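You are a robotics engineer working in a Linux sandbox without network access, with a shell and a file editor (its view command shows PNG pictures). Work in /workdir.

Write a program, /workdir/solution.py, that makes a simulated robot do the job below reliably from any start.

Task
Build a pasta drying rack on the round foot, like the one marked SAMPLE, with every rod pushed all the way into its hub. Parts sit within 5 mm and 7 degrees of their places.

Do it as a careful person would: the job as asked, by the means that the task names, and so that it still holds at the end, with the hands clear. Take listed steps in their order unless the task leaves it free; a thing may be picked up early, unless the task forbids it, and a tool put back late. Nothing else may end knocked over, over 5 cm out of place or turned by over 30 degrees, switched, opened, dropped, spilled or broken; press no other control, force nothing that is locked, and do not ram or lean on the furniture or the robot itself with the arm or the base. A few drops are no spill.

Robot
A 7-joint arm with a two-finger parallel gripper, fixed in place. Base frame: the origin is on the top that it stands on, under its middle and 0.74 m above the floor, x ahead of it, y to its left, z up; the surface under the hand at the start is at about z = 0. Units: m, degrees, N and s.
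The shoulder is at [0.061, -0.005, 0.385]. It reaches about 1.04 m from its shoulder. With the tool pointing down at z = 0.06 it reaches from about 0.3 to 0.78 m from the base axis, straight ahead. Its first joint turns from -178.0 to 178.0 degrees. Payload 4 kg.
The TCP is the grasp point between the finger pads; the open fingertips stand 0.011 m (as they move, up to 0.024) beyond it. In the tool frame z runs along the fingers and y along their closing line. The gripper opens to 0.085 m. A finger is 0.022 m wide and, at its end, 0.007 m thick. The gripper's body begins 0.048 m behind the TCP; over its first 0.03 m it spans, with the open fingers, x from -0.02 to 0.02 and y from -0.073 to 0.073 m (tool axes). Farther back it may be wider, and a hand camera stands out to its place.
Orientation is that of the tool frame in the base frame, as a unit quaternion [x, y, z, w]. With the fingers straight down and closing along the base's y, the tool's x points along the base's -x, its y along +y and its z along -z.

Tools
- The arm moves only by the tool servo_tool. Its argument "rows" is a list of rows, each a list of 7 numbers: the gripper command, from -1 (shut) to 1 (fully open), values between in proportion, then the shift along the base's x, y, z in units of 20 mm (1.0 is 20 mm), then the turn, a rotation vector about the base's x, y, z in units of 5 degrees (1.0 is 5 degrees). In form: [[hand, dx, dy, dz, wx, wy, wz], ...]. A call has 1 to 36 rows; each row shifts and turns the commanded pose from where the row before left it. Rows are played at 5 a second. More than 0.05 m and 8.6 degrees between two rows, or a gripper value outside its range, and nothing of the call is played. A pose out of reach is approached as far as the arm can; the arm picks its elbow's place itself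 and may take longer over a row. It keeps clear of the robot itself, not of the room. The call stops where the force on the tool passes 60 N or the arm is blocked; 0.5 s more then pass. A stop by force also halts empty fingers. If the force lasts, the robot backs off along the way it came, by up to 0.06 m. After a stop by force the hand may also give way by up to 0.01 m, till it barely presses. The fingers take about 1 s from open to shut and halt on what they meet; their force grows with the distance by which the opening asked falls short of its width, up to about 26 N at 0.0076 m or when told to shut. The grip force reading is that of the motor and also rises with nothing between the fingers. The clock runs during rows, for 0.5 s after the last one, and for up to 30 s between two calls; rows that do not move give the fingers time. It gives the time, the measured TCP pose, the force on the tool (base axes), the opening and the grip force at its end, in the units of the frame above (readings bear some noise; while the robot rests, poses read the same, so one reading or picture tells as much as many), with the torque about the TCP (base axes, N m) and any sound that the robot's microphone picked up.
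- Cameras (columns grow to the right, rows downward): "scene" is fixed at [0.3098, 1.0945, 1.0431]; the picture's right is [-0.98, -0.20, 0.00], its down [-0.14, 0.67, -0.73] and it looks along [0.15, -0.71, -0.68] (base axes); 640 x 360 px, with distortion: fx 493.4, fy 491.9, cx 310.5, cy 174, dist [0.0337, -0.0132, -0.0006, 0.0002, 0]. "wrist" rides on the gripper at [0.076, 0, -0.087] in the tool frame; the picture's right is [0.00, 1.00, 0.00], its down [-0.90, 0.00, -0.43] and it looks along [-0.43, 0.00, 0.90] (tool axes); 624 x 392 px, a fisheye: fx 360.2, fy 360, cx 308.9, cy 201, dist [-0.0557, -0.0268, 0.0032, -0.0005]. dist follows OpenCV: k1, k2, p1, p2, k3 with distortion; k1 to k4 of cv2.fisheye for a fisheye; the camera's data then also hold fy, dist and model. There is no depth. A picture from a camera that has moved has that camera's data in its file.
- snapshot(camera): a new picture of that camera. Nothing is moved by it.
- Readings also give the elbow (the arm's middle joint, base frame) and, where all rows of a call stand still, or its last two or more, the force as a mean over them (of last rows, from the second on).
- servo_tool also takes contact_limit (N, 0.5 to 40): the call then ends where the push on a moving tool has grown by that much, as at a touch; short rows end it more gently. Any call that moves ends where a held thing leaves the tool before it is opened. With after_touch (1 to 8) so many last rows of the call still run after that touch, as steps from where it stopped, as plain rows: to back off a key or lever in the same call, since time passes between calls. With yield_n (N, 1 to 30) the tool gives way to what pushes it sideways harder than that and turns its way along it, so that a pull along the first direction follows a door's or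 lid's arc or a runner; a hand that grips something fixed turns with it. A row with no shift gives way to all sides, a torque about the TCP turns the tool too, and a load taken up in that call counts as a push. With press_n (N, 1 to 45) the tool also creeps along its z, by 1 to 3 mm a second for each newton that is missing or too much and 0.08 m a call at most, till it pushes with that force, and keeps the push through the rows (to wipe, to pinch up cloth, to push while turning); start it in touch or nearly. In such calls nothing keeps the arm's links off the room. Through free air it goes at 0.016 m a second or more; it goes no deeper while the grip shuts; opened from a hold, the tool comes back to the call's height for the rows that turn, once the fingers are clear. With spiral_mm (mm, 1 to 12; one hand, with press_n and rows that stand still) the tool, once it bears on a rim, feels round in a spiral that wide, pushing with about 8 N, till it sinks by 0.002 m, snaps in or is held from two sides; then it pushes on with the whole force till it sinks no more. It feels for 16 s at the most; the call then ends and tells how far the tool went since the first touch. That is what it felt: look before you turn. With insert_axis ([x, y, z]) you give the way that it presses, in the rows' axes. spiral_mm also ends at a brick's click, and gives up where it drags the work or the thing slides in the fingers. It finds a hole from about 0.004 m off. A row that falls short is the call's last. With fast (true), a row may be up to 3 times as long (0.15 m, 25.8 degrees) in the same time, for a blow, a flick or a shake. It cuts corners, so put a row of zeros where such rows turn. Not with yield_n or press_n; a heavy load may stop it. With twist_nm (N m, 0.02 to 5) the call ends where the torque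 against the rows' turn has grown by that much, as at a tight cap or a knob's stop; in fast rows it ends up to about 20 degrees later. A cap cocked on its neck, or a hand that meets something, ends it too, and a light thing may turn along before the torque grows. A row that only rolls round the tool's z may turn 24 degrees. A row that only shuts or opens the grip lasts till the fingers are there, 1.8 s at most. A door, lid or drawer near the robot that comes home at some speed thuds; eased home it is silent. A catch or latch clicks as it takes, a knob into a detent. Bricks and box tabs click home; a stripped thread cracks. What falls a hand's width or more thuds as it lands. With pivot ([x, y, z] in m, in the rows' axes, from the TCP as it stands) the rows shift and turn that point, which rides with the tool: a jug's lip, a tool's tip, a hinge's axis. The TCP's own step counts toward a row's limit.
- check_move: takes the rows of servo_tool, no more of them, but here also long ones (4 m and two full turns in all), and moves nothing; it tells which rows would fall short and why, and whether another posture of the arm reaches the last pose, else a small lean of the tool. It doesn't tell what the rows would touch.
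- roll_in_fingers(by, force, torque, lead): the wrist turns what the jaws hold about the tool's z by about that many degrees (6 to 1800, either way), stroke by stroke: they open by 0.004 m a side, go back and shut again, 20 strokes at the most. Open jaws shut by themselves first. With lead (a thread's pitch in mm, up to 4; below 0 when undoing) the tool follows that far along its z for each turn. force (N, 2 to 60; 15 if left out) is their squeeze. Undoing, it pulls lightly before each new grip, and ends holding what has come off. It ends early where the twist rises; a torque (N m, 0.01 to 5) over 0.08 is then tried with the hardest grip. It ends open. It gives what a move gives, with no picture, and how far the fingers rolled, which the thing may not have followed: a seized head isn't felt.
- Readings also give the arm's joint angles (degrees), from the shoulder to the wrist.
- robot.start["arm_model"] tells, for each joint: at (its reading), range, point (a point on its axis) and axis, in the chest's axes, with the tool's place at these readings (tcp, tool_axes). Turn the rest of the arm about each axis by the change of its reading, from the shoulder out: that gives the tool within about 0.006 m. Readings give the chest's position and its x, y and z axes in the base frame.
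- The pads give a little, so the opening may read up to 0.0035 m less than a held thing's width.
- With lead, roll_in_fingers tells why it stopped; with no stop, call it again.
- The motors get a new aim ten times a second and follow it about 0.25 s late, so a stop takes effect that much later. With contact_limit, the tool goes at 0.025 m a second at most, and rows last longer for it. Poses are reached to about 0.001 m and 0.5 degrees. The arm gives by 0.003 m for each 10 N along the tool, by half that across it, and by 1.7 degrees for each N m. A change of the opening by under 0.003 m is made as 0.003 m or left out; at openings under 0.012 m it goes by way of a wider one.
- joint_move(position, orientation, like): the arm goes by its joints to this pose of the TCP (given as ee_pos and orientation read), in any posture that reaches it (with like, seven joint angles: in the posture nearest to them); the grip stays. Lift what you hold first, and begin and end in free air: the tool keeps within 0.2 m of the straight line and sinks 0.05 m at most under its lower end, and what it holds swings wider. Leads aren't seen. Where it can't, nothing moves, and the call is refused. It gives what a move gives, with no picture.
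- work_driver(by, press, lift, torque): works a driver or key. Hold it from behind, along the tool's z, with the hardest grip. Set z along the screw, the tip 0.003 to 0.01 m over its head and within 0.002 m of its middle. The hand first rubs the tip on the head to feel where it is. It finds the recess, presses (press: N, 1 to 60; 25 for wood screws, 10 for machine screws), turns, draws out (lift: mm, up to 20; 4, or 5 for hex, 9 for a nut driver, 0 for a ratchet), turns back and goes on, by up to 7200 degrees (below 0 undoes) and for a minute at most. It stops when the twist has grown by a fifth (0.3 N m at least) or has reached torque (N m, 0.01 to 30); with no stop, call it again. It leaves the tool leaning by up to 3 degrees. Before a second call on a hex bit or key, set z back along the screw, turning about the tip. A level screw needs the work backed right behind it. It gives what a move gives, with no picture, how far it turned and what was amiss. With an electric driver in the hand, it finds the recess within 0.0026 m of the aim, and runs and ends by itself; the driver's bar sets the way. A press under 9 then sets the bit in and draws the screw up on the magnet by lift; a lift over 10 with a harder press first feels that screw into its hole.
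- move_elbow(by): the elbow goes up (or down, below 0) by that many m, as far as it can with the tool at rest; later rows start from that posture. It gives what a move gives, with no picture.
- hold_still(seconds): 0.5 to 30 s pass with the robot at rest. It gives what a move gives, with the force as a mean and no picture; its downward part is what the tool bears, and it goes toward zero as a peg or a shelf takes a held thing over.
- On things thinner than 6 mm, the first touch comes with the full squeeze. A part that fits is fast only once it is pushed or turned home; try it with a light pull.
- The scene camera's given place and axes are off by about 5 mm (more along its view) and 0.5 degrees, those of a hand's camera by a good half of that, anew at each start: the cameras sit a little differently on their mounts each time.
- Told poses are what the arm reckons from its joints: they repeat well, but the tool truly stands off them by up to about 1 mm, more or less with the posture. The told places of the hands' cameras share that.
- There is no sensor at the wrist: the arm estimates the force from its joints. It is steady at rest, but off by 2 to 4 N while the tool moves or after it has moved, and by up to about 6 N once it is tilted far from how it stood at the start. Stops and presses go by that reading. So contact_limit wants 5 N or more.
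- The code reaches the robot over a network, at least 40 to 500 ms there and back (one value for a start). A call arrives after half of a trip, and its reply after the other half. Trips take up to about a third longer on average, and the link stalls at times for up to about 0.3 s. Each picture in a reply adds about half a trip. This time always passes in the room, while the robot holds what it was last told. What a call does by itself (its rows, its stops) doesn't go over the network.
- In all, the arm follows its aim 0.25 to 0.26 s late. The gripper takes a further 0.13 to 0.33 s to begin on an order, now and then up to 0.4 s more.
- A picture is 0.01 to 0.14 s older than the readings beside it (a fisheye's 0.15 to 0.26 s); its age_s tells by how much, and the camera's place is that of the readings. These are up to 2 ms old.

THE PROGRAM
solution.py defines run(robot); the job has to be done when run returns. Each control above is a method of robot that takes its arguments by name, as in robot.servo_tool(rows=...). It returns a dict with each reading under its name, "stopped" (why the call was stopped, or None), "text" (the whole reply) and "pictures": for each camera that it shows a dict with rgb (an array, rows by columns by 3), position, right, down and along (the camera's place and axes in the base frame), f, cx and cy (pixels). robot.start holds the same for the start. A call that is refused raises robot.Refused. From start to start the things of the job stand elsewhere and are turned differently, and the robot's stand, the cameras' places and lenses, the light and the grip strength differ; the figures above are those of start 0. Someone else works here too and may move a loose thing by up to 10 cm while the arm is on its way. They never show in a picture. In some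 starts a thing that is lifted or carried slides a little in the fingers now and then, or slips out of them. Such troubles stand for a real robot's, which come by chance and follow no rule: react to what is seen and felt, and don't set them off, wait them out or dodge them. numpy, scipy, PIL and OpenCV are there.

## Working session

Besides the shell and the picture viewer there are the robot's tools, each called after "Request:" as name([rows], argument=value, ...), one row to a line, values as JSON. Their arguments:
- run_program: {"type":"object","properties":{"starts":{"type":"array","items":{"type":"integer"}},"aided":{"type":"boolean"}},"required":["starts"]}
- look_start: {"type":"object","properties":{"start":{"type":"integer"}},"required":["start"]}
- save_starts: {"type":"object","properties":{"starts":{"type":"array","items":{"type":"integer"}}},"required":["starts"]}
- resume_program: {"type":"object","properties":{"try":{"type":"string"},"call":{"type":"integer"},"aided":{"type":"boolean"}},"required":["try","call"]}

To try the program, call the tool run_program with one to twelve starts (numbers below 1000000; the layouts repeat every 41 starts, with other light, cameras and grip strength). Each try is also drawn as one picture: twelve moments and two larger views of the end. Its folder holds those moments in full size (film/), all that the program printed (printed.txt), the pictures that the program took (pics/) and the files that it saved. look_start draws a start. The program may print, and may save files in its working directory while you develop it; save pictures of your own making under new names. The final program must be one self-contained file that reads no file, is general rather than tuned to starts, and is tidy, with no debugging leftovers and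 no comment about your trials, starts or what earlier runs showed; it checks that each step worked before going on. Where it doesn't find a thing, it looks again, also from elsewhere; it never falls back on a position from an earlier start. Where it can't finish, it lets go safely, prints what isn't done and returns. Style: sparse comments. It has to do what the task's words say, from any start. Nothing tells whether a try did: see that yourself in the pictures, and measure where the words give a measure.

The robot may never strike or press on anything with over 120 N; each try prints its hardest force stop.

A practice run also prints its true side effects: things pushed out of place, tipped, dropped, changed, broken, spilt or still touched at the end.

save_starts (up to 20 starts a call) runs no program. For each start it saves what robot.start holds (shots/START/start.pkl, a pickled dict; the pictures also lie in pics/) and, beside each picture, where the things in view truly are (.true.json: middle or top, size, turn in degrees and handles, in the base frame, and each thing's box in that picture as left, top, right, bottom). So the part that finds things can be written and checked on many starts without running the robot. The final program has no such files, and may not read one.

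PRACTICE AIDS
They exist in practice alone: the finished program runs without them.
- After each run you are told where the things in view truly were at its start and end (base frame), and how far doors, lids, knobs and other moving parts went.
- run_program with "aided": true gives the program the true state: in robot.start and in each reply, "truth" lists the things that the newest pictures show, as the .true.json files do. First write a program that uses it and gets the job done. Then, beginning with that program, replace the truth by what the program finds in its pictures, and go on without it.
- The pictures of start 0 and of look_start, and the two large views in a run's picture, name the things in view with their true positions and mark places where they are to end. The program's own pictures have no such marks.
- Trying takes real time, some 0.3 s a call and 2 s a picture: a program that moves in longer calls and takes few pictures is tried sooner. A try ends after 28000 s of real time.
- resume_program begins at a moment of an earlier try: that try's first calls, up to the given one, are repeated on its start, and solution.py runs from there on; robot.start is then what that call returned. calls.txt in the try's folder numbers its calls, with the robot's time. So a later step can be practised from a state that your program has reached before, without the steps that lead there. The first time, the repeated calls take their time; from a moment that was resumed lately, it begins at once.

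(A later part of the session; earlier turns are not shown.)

```bash
cd /workdir && sed -n 1,430p src/p5_job.py
```

```text
# ---------------------------------------------------------------- the job

class Job:
    def __init__(self, robot):
        self.robot, self.arm = robot, Arm(robot)
        self.mount = np.zeros(6)
        self.maps, self.middle = [], azimuth(self.arm.p)
        self.fixed, self.loose, self.lost, self.stack, self.spokes = [], [], [], [], {}
        self.slots, self.pushed = [], []
        self.held, self.span, self.slid = None, 0., False
        self.setbacks, self.rng = 0, np.random.default_rng(0)
        eye, axes = lens_frame(robot.start['pictures']['wrist'])
        self.lens = (eye - self.arm.p) @ self.arm.R, axes @ self.arm.R

    # ------------------------------------------------------------ moving and looking

    def parts(self):
        return self.fixed + self.loose + self.stack + list(self.spokes.values())

    def room(self, without=(), extra=()):
        bars, drums = obstacles(part for part in self.parts() + list(extra) if part not in without)
        behind_the_robot = [[*(SHOULDER - 2.17 * toward(self.middle + turn))[:2], 2., 0., 2.] for turn in (-25, 25)]
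        return Room(bars, drums + behind_the_robot)

    def hand(self):
        return hand_balls(self.arm.width, self.held.balls()) if self.held else hand_balls(self.arm.opening)

    def carried(self):
        return self.held.carried_to(self.arm.p, self.arm.R)

    def variety(self, count):
        """Small random costs that make a repeated attempt choose differently."""
        return 0.7 * self.setbacks * self.rng.random(count)

    def check_hold(self):
        if self.held and self.arm.width < self.span - 0.004:
            self.lost.append(self.carried())
            self.held = None
            raise Trouble(f'the {self.lost[-1].kind} slipped out of the fingers')

    def go(self, pose):
        for _ in range(3):
            if self.arm.wound_up() and not self.held:
                aloft = cartesian(np.array([[azimuth(self.arm.p), 0.4, 0.55, 0, 0, 0]]))[0]
                self.arm.follow(self.room().route(self.arm.pose, aloft, self.hand()))
                if self.arm.p[2] > 0.5:
                    self.arm.unwind()
            arrived = self.arm.follow(self.room().route(self.arm.pose, pose, self.hand()))
            self.check_hold()
            if arrived:
                return
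            if self.arm.reading['stopped']:
                break
        raise Trouble('the arm did not get where it should')

    def go_to_best(self, poses, cost, excuse):
        """Goes to the cheapest of the poses to which a way is found; returns its index."""
        for i in np.argsort(cost)[:4]:
            if np.isfinite(cost[i]):
                with contextlib.suppress(NoWay):
                    self.go(poses[i])
                    return i
        raise NoWay(excuse)

    def line(self, pose, step=0.02, rest=0, **options):
        arrived = self.arm.line(pose, step, rest, **options)
        self.check_hold()
        return arrived

    def trace(self, poses):
        self.arm.play(np.array(poses), rest=2)
        self.check_hold()

    def look(self):
        reply = self.robot.snapshot(camera='wrist')
        picture, self.arm.width = reply['pictures']['wrist'], reply.get('grip_width', self.arm.width)
        self.check_hold()
        eye, axes = lens_frame(picture)
        R = Rot.from_matrix(axes.T @ self.lens[1]).as_matrix()
        return View(picture, eye - R @ self.lens[0], R, self.arm.width, self.mount)

    def look_at(self, point, distance, turns=(0, -45, 45)):
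        """A view of the point from that far behind it, with the hand turned by about one of the turns."""
        self.arm.opening = 0.085
        angles = grid(azimuth(point) + np.array(turns), range(-30, 51, 10), range(-30, 31, 10))
        poses = backed(poses_at(point, angles), distance)
        cost = self.room().cost(poses, self.hand()) + 2 * lean_cost(poses) + np.abs(wrap(angles[:, 0] - angles[0, 0])) / 90
        try:
            self.go_to_best(poses, cost + self.variety(len(cost)) / 2, 'found no place to look from')
        except NoWay:
            if distance > 0.45:
                raise
            return self.look_at(point, distance + 0.06, turns)
        return self.look()

    def look_twice(self, point, distance):
        return [self.look_at(point, distance, turns) for turns in ((50, 80, 25), (-50, -80, -25))]

    def overlook(self, direction, pitch):
        self.arm.opening = 0.085
        self.go(cartesian(np.array([[np.clip(direction, -80, 88), 0.35 + 0.005 * pitch, 0.47, 0, pitch, 0]]))[0])
        return self.look()

    def without_known(self, views):
        """The views with all known things left out, but for the foot, on which a part may lie."""
        bars, drums = obstacles(part for part in self.parts() if part.kind != 'foot')
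        for view in views:
            view.hide(bars + [[x, y, low, x, y, high, r] for x, y, r, low, high in drums if r < 0.1])
        return views

    # ------------------------------------------------------------ finding the parts

    def of_kind(self, kind):
        return [part for part in self.loose if part.kind == kind]

    def taken(self, but=None):
        spots = [(part.p, RADIUS[part.kind]) for part in self.loose + self.stack[:1] if part is not but and part.upright]
        for part in self.fixed:
            if part.kind == 'sample':
                spots.append((part.p, 0.1))
            else:
                spots += [(part.p + part.R @ [x, 0, z], 0.04) for x, z in grid([-0.06, 0, 0.06], [-0.04, 0.04])]
        return spots

    def survey(self):
        self.arm.opening = 0.085
        self.arm.line(moved(self.arm.pose, (0.46 - self.arm.p[2]) * UP), 0.04)
        start = azimuth(np.array(self.robot.start['ee_pos'])) + 7 * self.setbacks
        self.maps = [self.overlook(start + turn, 23) for turn in (0, 32, -32)]
        cradles = find_cradles(self.maps)
        self.middle = azimuth(sum(score ** 4 * unit(spot - SHOULDER) for score, spot, _ in cradles) + SHOULDER)
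        for more in (((-55, 20), (-25, 40), (25, 40), (55, 20)), ((70, 30), (35, 15), (0, 35), (-35, 15), (-70, 30))):
            self.maps += [self.overlook(self.middle + turn, pitch) for turn, pitch in more]
            cradles, (score, spot) = find_cradles(self.maps), find_sample(self.maps)
            if min(score / 0.22, *(found[0] / 0.55 for found in cradles)) > 0.85 ** self.setbacks:
                break
        else:
            raise Trouble('the sample and the two cradles of rods were not all found')
        self.middle = np.mean([azimuth(found[1]) for found in cradles])
        self.fixed = [Part('sample', spot)] + [Part.lying('cradle', spot, angle) for _, spot, angle in cradles]
        self.loose = [Part('rod', cradle.p + slot * SLOT_GAP * cradle.R[:, 0], cradle.R, cradled=True)
                      for cradle in self.fixed[1:] for slot in np.arange(-2.5, 3)]
        for kind in dict.fromkeys(sorted(ORDER, key=RADIUS.get, reverse=True)):
            found = find_standing(kind, self.maps, ORDER.count(kind), self.taken())
            self.loose += [Part(kind, spot) for score, spot in found if score > 0.3]

    def refresh(self, part, views, radius=0.13):
        """Updates a standing part from the views; tells whether it was found."""
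        quality, found = fit_standing(part.kind, views, part.p)
        if quality < 0.7:
            for score, spot in find_standing(part.kind, views, 2, self.taken(part), (part.p, radius)):
                if score > 0.2:
                    quality, found = max((quality, found), fit_standing(part.kind, views, spot), key=lambda f: f[0])
        if quality > 0.55:
            part.p, part.R = found.p, found.R
        return quality > 0.55

    def refresh_lying(self, part, view):
        starts = [(0, 0, 0)] + [(x, 0, z) for x, z in grid([0, -0.005, 0.005], [0, -0.007, 0.007])[1:]]
        axes = Part.lying(part.kind, part.p, bearing(part.axis)).R
        quality, found = measure(part, [view], [0.005, 0, 0.005], [0, 3, 0], axes, part.middle, starts)
        if quality > 0.55:
            part.p, part.R = found.p, found.R
        return quality > 0.55

    def inspect(self, part):
        """Looks at a standing part from near, then from farther off and from other sides."""
        for distance, turns in ((0.12, (0, -45, 45)), (0.24, (60, -60, 0)), (0.3, (-60, 0, 60))):
            if self.refresh(part, [self.look_at(part.point(HEIGHT[part.kind]), distance, turns)], distance + 0.02):
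                return True
        return False

    def identify(self, kind, spot):
        """Looks for a part near the spot, however it lies, and adds it to the loose ones."""
        spot = at(spot, 0)
        for needed, distance in ((0.42, 0.24), (0.58, 0.16)):
            quality, part = fit_fallen(kind, self.without_known(self.look_twice(spot + 0.02 * UP, distance)), spot)
            if quality < needed:
                return None
            spot = at(part.middle, 0)
        if part.upright:
            part = Part(kind, at(part.p, part.p[2] * (part.p[2] > 0.006)))
        self.loose.append(part)
        return part

    def seek(self, kind, near=None):
        """Finds one more part of the kind: near where it was last, else anywhere on the table."""
        def places():
            if near is not None:
                yield near
            self.maps = [self.overlook(self.middle + turn + 4 * self.setbacks, pitch)
                         for turn, pitch in ((-60, 20), (-40, 40), (-25, 10), (0, 40), (10, 10), (30, 40), (50, 15))]
            if kind != 'rod':
                yield from [spot for score, spot in find_standing(kind, self.maps, 1, self.taken()) if score > 0.4]
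            yield from [spot for spot in stray_wood(kind, self.without_known(self.maps))
                        if (spot - SHOULDER) @ toward(self.middle) > 0.03][:4]
            yield from [part.p for part in self.stack[:1] + self.fixed[1:]]

        for spot in places():
            part = self.identify(kind, spot)
            if part:
                return part
        raise Trouble(f'a {kind} was not found')

    def confirm(self, part):
        if self.inspect(part):
            return part
        self.loose.remove(part)
        return self.seek(part.kind, part.p)

    def take_stock(self):
        """Measures the camera's mounting on the foot, then makes sure of each standing part."""
        foot = self.confirm(self.of_kind('foot')[0]) if self.of_kind('foot') else self.seek('foot')
        views = [self.look_at(foot.point(0.03), distance, (turn, turn / 2)) for turn, distance in
                 ((90, 0.21), (90, 0.09), (0, 0.09), (-90, 0.09), (-90, 0.21), (0, 0.21))]
        quality, self.mount = fit_mount(views, foot)
        if quality < 0.6:
            self.mount = np.zeros(6)
            raise Trouble('the pictures of the foot do not agree')
        self.refresh(foot, views)
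        for view in self.maps:
            view.remount(self.mount)
        for part in sorted(self.loose, key=lambda part: azimuth(part.p)):
            if part.upright and part is not foot:
                self.confirm(part)
        for kind in ORDER:
            while len(self.of_kind(kind)) < ORDER.count(kind):
                self.seek(kind)

    # ------------------------------------------------------------ picking up and setting down

    def pick_costs(self, part, angles, extra=()):
        poses, balls = grasps(part, angles), hand_balls(gape(grip_width(part)))
        room = self.room([part], extra)
        return np.maximum(room.cost(backed(poses, 0.035), balls), room.cost(backed(poses, HOVER + 0.02), balls)) \
            + self.room([part] + self.loose + self.fixed[1:], extra).cost(moved(poses, 0.03 * UP), balls) / 4 \
            + 2 * posture(poses)[2] ** 8 + lean_cost(poses)

    def feel(self, view):
        """Measures how the part sits in the fingers; tells whether it could."""
        part, pads = self.held.carried_to(view.p, view.R), view.p + 0.014 * view.R[:, 2]
        starts = [(0, 0, 0), (0, 0, 0.005), (0.005, 0, 0), (-0.005, 0, 0), (0.01, 0, 0.002), (-0.01, 0, 0.002),
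                  (0, 0, 0.002, 0, 6), (0, 0, 0.002, 0, -6), (0, 0, 0.002, 0, 14), (0, 0, 0.002, 0, -14)]
        quality, found = measure(part, [view], [0.006, 0.0004, 0.005], [0, 6, 0.5], view.R, pads, starts)
        end, doubt = ROD_HALF * (part.kind == 'rod'), {'post': 0.004, 'rod': 0.0026}.get(part.kind, 0.002)
        if np.linalg.norm(found.point(end) - part.point(end)) < doubt and found.axis @ part.axis > np.cos(np.radians(2.6)):
            found = measure(part, [view], [0.003, 0.0004, 0], [0, 0.3 if end else 1, 0.5], view.R, pads)[1]
        else:
            self.slid = True
        if end:
            found = Part('rod', found.point(end_shift(found, [view], found.axis)), found.R)
        if quality > 0.55:
            self.held = found.seen_from(view.p, view.R)
        return quality > 0.55

    def pick(self, part, costs):
        """Shuts the fingers on a part with the grasp that suits costs(angles)."""
        arm, width = self.arm, grip_width(part)
        for _ in range(5):
            angles = grasp_angles(part)
            cost = self.pick_costs(part, angles) + costs(angles) + self.variety(len(angles))
            poses, arm.opening = grasps(part, angles), min(gape(width) + 0.02, 0.085)
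            aimed = poses[self.go_to_best(backed(poses, HOVER), cost, f'the {part.kind} is out of reach')]
            view = self.look()
            if not (self.refresh(part, [view]) or self.inspect(part) if part.upright else self.refresh_lying(part, view)):
                self.loose.remove(part)
                self.lost.append(part)
                raise Trouble(f'a {part.kind} is not where it was')
            poses = grasps(part, grasp_angles(part))
            pose = poses[np.abs(wrap(poses[:, 3:] - aimed[3:])).sum(1).argmin()]
            if flat(pose - aimed) < 0.012 and abs(wrap(pose[3] - aimed[3])) < 12 and flat(arm.p - view.p) < 0.002:
                break
        else:
            raise Trouble(f'the {part.kind} does not stay in one place')
        arm.opening = gape(width)
        self.line(backed(pose, 0.028), 0.015, rest=2)
        self.line(pose, 0.004, rest=1, contact_limit=8)
        if np.linalg.norm(arm.p - pose[:3]) > 0.003:
            raise Trouble(f'the fingers met something at the {part.kind}')
        self.loose.remove(part)
        if abs(arm.grip(0) - width) > 0.0025:
            self.lost.append(part)
            raise Trouble(f'the fingers missed the {part.kind}')
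        self.held, self.span, self.slid = in_hand(part, arm.pose, arm.p, arm.R), width, False
        if part.cradled:
            self.slots.append(part)

    def lift(self):
        self.line(moved(self.arm.pose, 0.015 * UP), 0.006)
        way = unit(UP - 0.7 * self.arm.R[:, 2])
        self.line(moved(self.arm.pose, 0.06 * way), 0.02, rest=1)
        self.feel(self.look())

    def let_go(self):
        """Opens the fingers and draws them back; returns the part where it was left."""
        arm = self.arm
        part, self.held = self.carried(), None
        arm.grip(self.span + 0.014)
        self.line(backed(arm.pose, 0.03), 0.01)
        arm.opening = min(gape(self.span) + 0.02, 0.085)
        self.line(backed(arm.pose, HOVER - 0.03), rest=2)
        return part

    def place_costs(self, part, angles, point, headings, room):
        """For each grasp, the least cost of putting the part down at the point."""
        known, costs = {}, []
        for pose in grasps(part, angles):
            held = in_hand(part, pose, pose[:3], frames(pose))
            pitch, tilt = resting_pitch(held)
            key = round(pitch), tilt
            if key not in known:
                known[key] = self.seat_costs(set_poses(held, point, headings), room, grip_width(part)).min() + tilt / 8
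            costs.append(known[key])
        return np.array(costs)

    @staticmethod
    def seat_costs(poses, room, width):
        way = moved(poses, 0.03 * UP), moved(poses, 0.06 * UP), backed(poses, HOVER)
        return np.max([room.cost(p, hand_balls(gape(width))) for p in way], 0) + 2 * posture(poses)[2] ** 8

    def free_spots(self, part, margin):
        """Places on the table, nearest first, where the part would have room."""
        spots = table_spots(0.015)
        reach, size = flat(spots - SHOULDER), ROD_HALF if part.kind == 'rod' else RADIUS[part.kind]
        spots = spots[(reach > 0.27) & (reach < 0.66) & (np.abs(azimuth(spots) - self.middle) < 65) & (azimuth(spots) < 80)]
        room = Room(*obstacles(other for other in self.fixed + self.loose + self.stack if other is not part))
        room.drums = room.drums[1:]
        spots = spots[room.gaps(np.c_[spots + 0.02 * UP, np.full(len(spots), size)]) > margin]
        ring = spots[:, None] + (size + 0.02) * toward(np.arange(0, 360, 30.))
        on_table = (share_of(self.maps, 'table', ring) > 0.3) | (flat(ring - part.p) < size + 0.05)
        spots = spots[on_table.mean(1) > 0.8]
        return spots[np.argsort(flat(spots - part.p))]

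    def parking(self, part):
        """An open place on the table, in easy reach and away from the rack and the sample."""
        racks = np.array([other.p for other in self.fixed[:1] + self.stack + self.of_kind('foot') if other is not part])
        for margin, apart in ((0.08, 0.32), (0.05, 0.29), (0.03, 0.26), (0.02, 0.22), (0.01, 0)):
            spots = self.free_spots(part, margin)
            spots = spots[flat(spots[:, None] - racks).min(1) > apart]
            if len(spots):
                cost = flat(spots - part.p) + 3 * np.abs(flat(spots - SHOULDER) - EASY_REACH) + self.variety(len(spots)) / 5
                return spots[cost.argmin()]
        raise Trouble(f'found no room for the {part.kind} on the table')

    def lower(self, ways):
        """Puts the held part down at the best of the poses ways(held); returns its index and the part."""
        poses = ways(self.held)
        cost = self.seat_costs(poses, self.room(), self.span) + np.abs(poses[:, 3] - self.arm.pose[3]) / 400
        i = self.go_to_best(moved(poses, 0.06 * UP), cost + flat(poses - self.arm.pose), f'found no way to set the {self.held.kind} down')
        self.feel(self.look())
        pose = ways(self.held)[i]
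        self.line(moved(pose, 0.012 * UP), 0.015)
        self.line(moved(pose, -0.001 * UP), 0.002, rest=1, contact_limit=8)
        return i, self.let_go()

    def set_down(self, spot):
        _, part = self.lower(lambda held: set_poses(held, spot, azimuth(spot) + np.arange(0, 360, 15)))
        if not part.upright:
            self.loose.append(Part.resting(part.kind, spot, bearing(part.axis), 90))
            return self.loose[-1]
        part = Part.standing(part.kind, spot, part.yaw)
        self.loose.append(part)
        return part if self.refresh(part, [self.look()], 0.02) else self.confirm(part)

    def slot_poses(self, held):
        """Six poses for each empty slot of the cradles that lay the held rod into it."""
        return np.vstack([placings(held, slot.p + 0.001 * UP, grid(bearing(slot.axis) + [0, 180], [level_pitch(held)], [-10, 0, 10]))
                          for slot in self.slots])

    def put_away(self):
        """Lays a held rod back into a cradle, where it can be gripped well, and anything else on the table."""
        if self.held.kind == 'rod' and self.slots:
            with contextlib.suppress(NoWay):
                self.loose.append(self.slots.pop(self.lower(self.slot_poses)[0] // 6))
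                return self.loose[-1]
        return self.set_down(self.parking(self.carried()))

    def shift(self, part, spot):
        """Takes a part to a spot on the table, and stands it up there if it can."""
        headings = azimuth(spot) + np.arange(0, 360, 30)
        self.pick(part, lambda angles: self.place_costs(part, angles, spot, headings, self.room([part])))
        self.lift()
        return self.set_down(spot)

    # ------------------------------------------------------------ making room

    @staticmethod
    def rack_plan(foot):
        """The parts of the finished rack: the stack from the post up, and the rods from the bottom up."""
        stack, rods = [foot], []
        for kind in ORDER[1:]:
            stack.append(seat_on(stack[-1], kind))
            if kind == 'hub':
                rods += [spoke(stack[-1], hole) for hole in range(4)]
        return stack[1:], rods

    def site_cost(self, foot):
        """How hard the rack is to build on the foot: the worst of its holes."""
        stack, rods = self.rack_plan(foot)
        room = self.room(self.loose + self.stack)
        if room.gaps(np.vstack([Part('rod', rod.point(-0.04), rod.R).balls() for rod in rods])).min() < 0.01:
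            return np.inf
        angles = grid([-15, 0, 15], [-30, -15, 0, 15, 30])
        stretch = 50 * max(abs(flat(foot.p - SHOULDER) - EASY_REACH) - 0.06, 0)
        return stretch + max((entry_costs(rod, angles, room) + (angles[:, 0] / 15) ** 2).min() for rod in rods)

    def better_site(self, foot):
        here = self.site_cost(foot)
        spots = self.free_spots(foot, 0.02)[:240] if here > 2.5 else []
        costs = [self.site_cost(Part('foot', spot, foot.R)) + 5 * flat(spot - foot.p) for spot in spots]
        return spots[np.argmin(costs)] if min(costs, default=np.inf) < here - 0.5 else None

    def place_foot(self):
        """Squares the foot's peg with the fingers, and moves the foot if the rack cannot be built where it stands."""
        foot = (self.of_kind('foot') or [self.seek('foot')])[0]
        for last in (False, False, True):
            self.pick(foot, lambda angles: 0)
            quality, foot = measure(self.let_go(), [self.look()], [0.003, 0.003, 0], [0, 0, 0])
            foot = Part.standing('foot', at(foot.p, 0), foot.yaw)
            self.loose.append(foot)
            if quality < 0.55:
                raise Trouble('the foot is not where it was')
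            spot = None if last else self.better_site(foot)
            if spot is None:
                break
            foot = self.shift(foot, spot)
        self.stack = [self.loose.pop()]
```

```bash
cd /workdir && sed -n 431,900p src/p5_job.py
```

```text
    def clear_site(self):
        """Moves hubs and the knob away if the rack's rods will be in the way of taking them."""
        foot = self.stack[0]
        stack, rods = self.rack_plan(foot)
        hubs = sorted(self.of_kind('hub'), key=lambda hub: flat(hub.p - foot.p))
        for part, level in zip(hubs[1:] + self.of_kind('knob'), (1, 2, 3)):
            built = stack[:1 + level] + rods[:4 * level]

            def cost_at(spot):
                there = Part(part.kind, spot, part.R)
                angles = grasp_angles(there)
                self.loose[self.loose.index(part)] = there
                cost = self.pick_costs(there, angles, built) + self.seat_choice(there, angles, stack[1 + level], built)
                self.loose[self.loose.index(there)] = part
                return cost.min()

            if cost_at(part.p) > 4:
                spots = self.free_spots(part, 0.04)
                spots = spots[flat(spots - foot.p) > 0.27][:60:2]
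                if len(spots):
                    self.shift(part, min(spots, key=lambda spot: cost_at(spot) + 5 * flat(spot - part.p)))

    # ------------------------------------------------------------ stacking

    def seat_choice(self, part, angles, seat, extra=()):
        headings = seat.yaw + PEG_TURN.get(part.kind, 0) + np.arange(4) * 90
        return self.place_costs(part, angles, seat.p, headings, self.room([part], extra))

    def refresh_top(self, views):
        """Measures the top of the stack again; tells whether it is about where it was."""
        top = self.stack[-1]
        starts = [(0, 0, 0), (0.006, 0, 0), (-0.006, 0, 0), (0, 0.006, 0), (0, -0.006, 0)]
        quality, found = measure(top, views, [0.004, 0.004, 0], [0, 0, 0], starts=starts)
        if quality < (0.58 if top.kind == 'hub' else 0.45):
            return False
        self.rack_moved(found.p)
        return True

    def rack_moved(self, top_place, turn=0.):
        pivot, R = self.stack[-1].p, spin(UP * turn)
        for part in self.stack + list(self.spokes.values()):
            part.p, part.R = top_place + R @ (part.p - pivot), R @ part.R

    def sight(self, pose):
        """Measures the held part and the top of the stack in one picture."""
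        self.go(pose)
        view = self.look()
        if not self.feel(view):
            raise Trouble(f'the {self.held.kind} is not seen properly in the fingers')
        if not self.refresh_top([view]):
            raise Trouble('the rack is not where it was')

    def fetch(self, part, costs):
        """Picks a part up and lifts it; one that is awkward to take is first moved to a better place."""
        angles = grasp_angles(part)
        if np.isinf((self.pick_costs(part, angles) + costs(part, angles)).min()):
            part = self.shift(part, self.parking(part))
        self.pick(part, lambda angles: costs(part, angles))
        self.lift()

    def add_part(self, kind):
        arm, below = self.arm, self.stack[-1]
        part = min(self.of_kind(kind) or [self.seek(kind)], key=lambda part: flat(part.p - below.p))
        for _ in range(3):
            if not part.upright:
                part = self.shift(part, self.parking(part))
        if not part.upright:
            raise Trouble(f'the {kind} could not be stood up')
        self.fetch(part, lambda part, angles: self.seat_choice(part, angles, seat_on(below, kind)))
        seat = seat_on(below, kind)
        headings = seat.yaw + PEG_TURN.get(kind, 0) + np.arange(4) * 90
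        poses = placings(self.held, seat.p, grid(headings, [level_pitch(self.held)], [0]))
        cost = self.seat_costs(poses, self.room(), self.span)
        if np.isinf(cost.min()):
            raise Trouble(f'the {kind} sits badly in the fingers')
        pose = poses[cost.argmin()]
        sights = np.array([moved(pose, 0.045 * UP - back * toward(pose[3])) for back in (0.05, 0.04, 0.025)])
        for offset in ((0, 0), (0, 0), (0.0025, 0), (-0.0025, 0), (0, 0.0025), (0, -0.0025)):
            self.sight(sights[np.argmin(posture(sights)[2].clip(0.85))])
            if self.find_socket(seat_on(below, kind).p + spin(UP * pose[3])[:, :2] @ offset, pose[3]):
                break
        else:
            raise Trouble(f'the {kind} did not go onto its peg')
        self.straighten()
        part = self.let_go()
        if not self.find_seated(part):
            self.lost.append(part)
        if self.stack[-1] is below:
            raise Trouble(f'the {kind} does not sit on its peg')

    def find_socket(self, point, heading):
        """Tries the held part on the peg at several turns, and pushes it home at the one where it sinks most."""
        arm = self.arm

        def pose_at(turn):
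            return placings(self.held, point, [[heading + turn, level_pitch(self.held), 0]])[0]

        def rise():
            self.line(np.r_[arm.pose[:2], max(arm.pose[2], pose_at(0)[2] + 0.019), arm.pose[3:]])

        def peck(turn):
            pose = pose_at(turn)
            rise()
            self.line(np.r_[pose[:2], arm.pose[2], pose[3:]], 0.015)
            self.line(moved(pose, 0.018 * UP), 0.012, rest=1)
            self.line(moved(pose, -0.002 * UP), 0.0015, rest=1, contact_limit=13)
            return arm.p[2] - pose[2]

        heights = {}
        for turn in range(-44, 47, 4) if self.held.kind == 'knob' else (0, 4, -4, 8, -8):
            heights[turn] = peck(turn)
            if heights[turn] < 0.0105:
                break
        best = min(heights, key=heights.get)
        if 0.002 < heights[best] < max(0.0105, np.median(list(heights.values())) - 0.001):
            if best != turn:
                peck(best)
            self.line(moved(pose_at(best), -0.01 * UP), 0.0015, rest=1, contact_limit=32)
            self.feel(self.look())
        if self.carried().p[2] < point[2] + 0.008:
            return True
        rise()
        return False

    def straighten(self):
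        """With the newest part still held, takes the lean out of the stack."""
        lean = at(self.stack[0].p - self.carried().p, 0)
        lean *= np.clip(flat(lean) - 0.001, 0, 0.005) / (flat(lean) + 1e-9)
        self.line(placings(self.held, self.carried().p + lean + 0.0005 * UP, [self.arm.pose[3:]])[0], 0.002, rest=1)

    def find_seated(self, part):
        """Tells whether the part is on top of the stack; one that cannot be pressed home there counts as loose."""
        seat = seat_on(self.stack[-1], part.kind)
        for press in range(3):
            starts = [(0, 0, z) for z in (0, 0.007, PEG_H)] + [(x, y, PEG_H) for x, y in grid(*[[-0.004, 0.004]] * 2)]
            quality, found = measure(Part(part.kind, at(part.p, seat.p[2])), [self.look()], [0.001, 0.001, 0.004], [0, 0, 0], starts=starts)
            height = found.p[2] - seat.p[2]
            if quality < 0.62:
                return False
            if height > 0.009 or press == 2 or height < 0.0025 and (press or part.kind != 'knob'):
                break
            self.press_down(found)
        if height > 0.0045:
            self.loose.append(found)
        else:
            yaw = seat.yaw + wrap(part.yaw - seat.yaw, 90) / 2 * (part.kind != 'knob')
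            self.stack.append(Part.standing(part.kind, at(part.p, seat.p[2]), yaw))
        return True

    def press_down(self, part):
        """Presses on a part's top with the shut fingers, and comes back."""
        arm, back = self.arm, self.arm.pose
        top = part.point(HEIGHT[part.kind] + PEG_H * (part.kind in PEG_TURN))
        poses = backed(poses_at(top, grid([back[3]], PITCHES, [0])), tip_depth(0))
        pose = poses[np.argmin(self.seat_costs(poses, self.room(), 0.) + 4 * lean_cost(poses))]
        arm.grip(0.006)
        self.line(moved(pose, 0.03 * UP))
        self.line(moved(pose, 0.008 * UP), 0.01)
        self.line(moved(pose, -0.025 * UP), 0.0015, rest=1, contact_limit=40)
        self.line(moved(pose, 0.03 * UP), 0.01)
        arm.opening = 0.07
        self.line(back, rest=4)

    # ------------------------------------------------------------ the rods

    def take_rod(self, home):
        """Picks up a rod in a way that suits its place; a fallen one goes by way of a cradle."""
        by_pitch = entry_costs(home, grid(PITCHES, ROLLS), self.room()).reshape(len(PITCHES), -1).min(1)

        def costs(_, angles):
            return by_pitch[np.searchsorted(PITCHES, angles[:, 1])]

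        def rating(rod):
            angles = grasp_angles(rod)
            cost = min((self.pick_costs(rod, angles) + costs(rod, angles)).min(), 99)
            return cost / 4 + 12 * flat(rod.p - self.stack[0].p) - 30 * (not rod.cradled and self.setbacks < 4) + 3 * self.variety(1)[0]

        rod = min(self.of_kind('rod') or [self.seek('rod')], key=rating)
        if not rod.cradled:
            self.pick(rod, lambda angles: np.abs(angles[:, 1] - 7.5) / 10)
            self.lift()
            rod = self.put_away()
        self.fetch(rod, costs)

    def rod_pose(self, key, angles, out, up=0., side=0., dip=0.):
        """The pose, turned about as the angles say, that holds the rod in line with its hole and that far out."""
        home, R = self.home(key), frames(np.r_[0, 0, 0, angles])
        R = spin(np.degrees(np.cross(R @ self.held.axis, home.axis - np.radians(dip) * UP))) @ R
        return placings(Part('rod', self.held.point(NOSE)), home.point(NOSE - out) + up * UP + side * home.R[:, 0], [angles_of(R)])[0]

    def add_rod(self, key):
        hub, home = self.stack[key[0]], self.home(key)
        self.take_rod(home)
        cost = entry_costs(home, grid([level_pitch(self.held)], ROLLS), self.room())
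        if np.isinf(cost.min()):
            raise Trouble('the rod sits badly in the fingers')
        pose_at = functools.partial(self.rod_pose, key, [bearing(home.axis), level_pitch(self.held), ROLLS[cost.argmin()]])
        for side in (0, 0, 0.002, -0.002):
            self.sight(pose_at(*SIGHT))
            if self.slid and self.setbacks % 3 < 2:
                raise Trouble('the rod slid in the fingers')
            gap = self.push_home(hub, pose_at) if self.enter_hole(hub, pose_at, side) else np.inf
            if gap < 0.009 or not self.draw_out(hub, pose_at):
                break
        else:
            raise Trouble('a rod did not go into its hole')
        self.line(pose_at(np.clip(gap - 0.001, -0.0005, 0.012), dip=-1.5), 0.002, rest=1)
        self.let_go()
        view = self.look()
        self.refresh_top([view])
        if gap < 0.0018 and fit_spoke(self.home(key), [view])[0] > 0.5:
            self.spokes[key] = self.home(key)
        elif not self.check_spoke(key, []):
            raise Trouble('a rod did not stay in its hole')

    def enter_hole(self, hub, pose_at, side):
        """Leans the rod's tip on the hub under the hole and slides it up till the hub slips over it."""
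        self.line(pose_at(0.034, SIGHT[1] - 0.01))
        self.line(pose_at(0.028, -0.003, side), 0.015, rest=2)
        way = [(out, -3) for out in (24, 20, 17, 15)] + [(15, up) for up in np.arange(-2.5, 3.1, 0.5)] + [(14, 1.5), (13, 0)]
        self.trace([pose_at(out / 1000, up / 1000, side) for out, up in way])
        return self.tip_gap(hub) < 0.0165

    def rock(self, pose_at, start, end, up, swing, dip=1.):
        """Moves the rod along its hole, rocking it up and down so that it does not bind."""
        outs = np.r_[np.linspace(start, end, 13), np.full(4, end)]
        self.trace([pose_at(out, up + swing * np.sin(np.pi / 4 * k), dip=dip) for k, out in enumerate(outs)])

    def push_home(self, hub, pose_at):
        """Pushes the rod to the end of its hole; returns the gap that is left."""
        start, end = 0.013, -0.002
        for up, swing in ROCKING:
            self.rock(pose_at, start, end, up, swing)
            start, end, gap = 0.004, -0.003, self.tip_gap(hub)
            if gap < 0.0018:
                break
        return gap

    def draw_out(self, hub, pose_at):
        """Draws the rod out of its hole, and lifts it only if the hub has stayed behind; tells whether it has."""
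        for up, swing in ROCKING[1:]:
            self.line(pose_at(0.013), 0.002)
            self.rock(pose_at, 0.013, 0.026, up, swing, 0.)
            if self.tip_gap(hub, 0.6) > 0.02:
                self.line(pose_at(0.04), 0.005)
                return self.line(pose_at(0.04, SIGHT[1] - 0.01))
        return False

    def tip_gap(self, hub, needed=0.3):
        """How far the held rod's tip is from the end of its hole, going by where the hub is seen."""
        view = self.look()
        rod = self.held.carried_to(view.p, view.R)
        axes = Part.lying('rod', rod.p, bearing(rod.axis)).R
        gap = (hub.p - rod.point(ROD_HALF)) @ axes[:, 2] - HOLE_END
        starts = [(0, 0, z) for z in sorted(np.arange(0, 0.022, 0.003) - gap, key=abs)] + [(x, 0, 0.004) for x in (-0.003, 0.003)]
        quality, found = measure(hub, [view], [0.005, 0, 0.01], [0, 0, 0], axes, starts=starts)
        return gap + (found.p - hub.p) @ axes[:, 2] if quality > needed else np.inf

    def home(self, key):
        return spoke(self.stack[key[0]], key[1])

    def offset(self, key):
        """How far a rod in its hole has swung sideways at its outer end, and how far it stands out."""
        home = self.home(key)
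        side, _, along = (self.spokes[key].point(-ROD_HALF) - home.point(-ROD_HALF)) @ home.R
        return side, -along

    def is_home(self, key):
        return key in self.spokes and self.offset(key)[1] < 0.002 + 0.0005 * self.pushed.count(key)

    def find_spoke(self, key, views):
        """Measures the rod in a hole, with a second look if anything is amiss; tells whether it is there."""
        for last in (False, True):
            quality, rod = fit_spoke(self.home(key), views)
            self.spokes[key] = rod if quality > 0.5 else self.home(key)
            if quality > 0.5 and (last or self.is_home(key)):
                return True
            if not last:
                views = self.look_twice(at(self.home(key).p, self.stack[-1].middle[2]), 0.16)
                self.refresh_top(views)
        del self.spokes[key]
        return False

    def check_spoke(self, key, views):
        if not self.find_spoke(key, views):
            self.lost.append(Part('rod', at(self.home(key).p, 0)))
        return key in self.spokes

    def straddle(self, key, side, travel=0.):
        """Puts the open fingers around the outer end of a rod, that far to the side of its line."""
        rod, home = self.spokes[key], self.home(key)
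        end = at(home.point(0.012 - self.offset(key)[1] - ROD_HALF), rod.point(0.012 - ROD_HALF)[2]) + side * home.R[:, 0]
        poses = backed(poses_at(end, grid(bearing(home.axis) + [0, 180], range(-60, 61, 10), ROLLS)), 0.014)
        room, balls, self.arm.opening = self.room([rod]), hand_balls(0.05), 0.05
        cost = np.max([room.cost(p, balls) for p in (moved(poses, travel * (home.axis + UP)), backed(poses, 0.02), backed(poses, 0.04))], 0)
        cost += (poses[:, 5] / 20) ** 2 + lean_cost(poses) / 4
        self.line(poses[self.go_to_best(backed(poses, 0.04), cost, 'the end of a rod is out of reach')], 0.012, rest=2)

    def unstraddle(self):
        self.held = None
        self.arm.grip(0.03)
        self.line(backed(self.arm.pose, 0.04), 0.012)

    def align(self, key, overshoot):
        """Brings a rod in line by all but shutting the fingers on its outer end."""
        self.straddle(key, -overshoot * np.sign(self.offset(key)[0]))
        self.arm.grip(0.014)
        self.unstraddle()

    def push_in(self, key):
        """Takes a rod that stands out of its hole by the outer end, lifts it level and pushes it home."""
        arm, out = self.arm, self.offset(key)[1]
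        self.straddle(key, 0., out + 0.005)
        if abs(arm.grip(0) - BODY_WIDTH['rod']) > 0.0025:
            raise Trouble('the fingers missed the end of a rod')
        self.held, self.span = hanging(self.home(key), out).seen_from(arm.p, arm.R), BODY_WIDTH['rod']
        pose_at = functools.partial(self.rod_pose, key, arm.pose[3:])
        self.line(pose_at(out, dip=1.), 0.002)
        self.rock(pose_at, out, -0.004, 0., 0.003)
        self.line(pose_at(-0.001, dip=-2.), 0.002, rest=1)
        self.unstraddle()
        self.pushed.append(key)
        if not (self.check_spoke(key, []) and self.is_home(key)):
            raise Trouble('a rod did not go all the way in')

    # ------------------------------------------------------------ checking and recovering

    def check_rack(self):
        """Looks whether the rack stands where it did, with all its rods in."""
        foot, top = self.stack[0], self.stack[-1]
        views = self.look_twice(top.point(HEIGHT[top.kind]), 0.18)
        if not self.refresh_top(views):
            places = find_standing('foot', views, 3, self.taken(foot), (foot.p, 0.13))
            quality, found = max((fit_standing(top.kind, views, at(spot, top.p[2])) for _, spot in places),
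                                 key=lambda f: f[0], default=(0, None))
            if quality < 0.45:
                raise Trouble('the rack was not found again')
            self.rack_moved(found.p, wrap(found.yaw - top.yaw, 90) * (top.kind != 'knob'))
        for key in list(self.spokes):
            self.check_spoke(key, views)

    def on_rack(self, part):
        """Looks whether a part that was lost at the rack has stayed where it was to go."""
        level, hole = (self.pending() or [(0, None)])[0]
        if part.kind == 'rod':
            if hole is not None and np.linalg.norm(part.p - self.home((level, hole)).p) < 0.025:
                return self.find_spoke((level, hole), [])
        elif level and part.kind == ORDER[level] and hole is None and flat(part.p - self.stack[-1].p) < 0.06:
            seat = seat_on(self.stack[-1], part.kind)
            self.look_at(seat.point(HEIGHT[part.kind]), 0.12)
            return self.find_seated(seat)
        return False

    def free_hand(self):
        arm = self.arm
        self.look()
        if self.held:
            self.put_away()
        else:
            arm.grip(min(gape(self.span), 0.085))
            if self.room().check(arm.pose[None], self.hand())[0][0] < 0.02:
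                self.line(backed(arm.pose, 0.05), 0.012)

    def recover(self):
        self.free_hand()
        self.lost = [part for part in self.lost if not self.on_rack(part)]
        if self.stack:
            self.check_rack()
        while self.lost:
            part = self.lost.pop()
            self.seek(part.kind, part.middle)

    def attempt(self, step):
        for self.setbacks in range(8):
            try:
                if self.setbacks:
                    self.recover()
                return step()
            except (Trouble, self.robot.Refused) as trouble:
                print(f'Setback: {trouble}.')
        raise Trouble('too many setbacks')

    def pending(self):
        """What is left to do, in order, as (level, hole); without a hole it is the level's own part."""
        steps = [(level, hole) for level, kind in enumerate(ORDER) for hole in (None, 0, 2, 1, 3)[:5 if kind == 'hub' else 1]]
        return [(level, hole) for level, hole in steps if (level >= len(self.stack) if hole is None else not self.is_home((level, hole)))]

    def advance(self):
        for level, hole in self.pending()[:1]:
            if hole is None:
                self.add_part(ORDER[level])
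            elif (level, hole) in self.spokes:
                self.push_in((level, hole))
            else:
                self.add_rod((level, hole))

    def finish(self):
        self.check_rack()
        for overshoot in (0.0015, 0.003):
            askew = [key for key in self.spokes if abs(self.offset(key)[0]) > 0.004]
            if self.pending() or not askew:
                return
            for key in askew:
                with contextlib.suppress(NoWay):
                    self.align(key, overshoot)
            self.check_rack()

    def build(self):
        for step in (self.survey, self.take_stock, self.place_foot, self.clear_site):
            self.attempt(step)
        for _ in range(40):
            if not self.pending():
                self.attempt(self.finish)
            if not self.pending():
                return
            self.attempt(self.advance)


def run(robot):
    job = Job(robot)
    try:
        job.build()
    except Trouble as trouble:
        print(f'Giving up: {trouble}.')
        with contextlib.suppress(Trouble, robot.Refused):
            job.free_hand()
    left = [ORDER[level] if hole is None else f'a rod of hub {level - 1}' for level, hole in job.pending()]
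    print(f'Not in place: {", ".join(left)}.' if left else 'The rack is built.')
```

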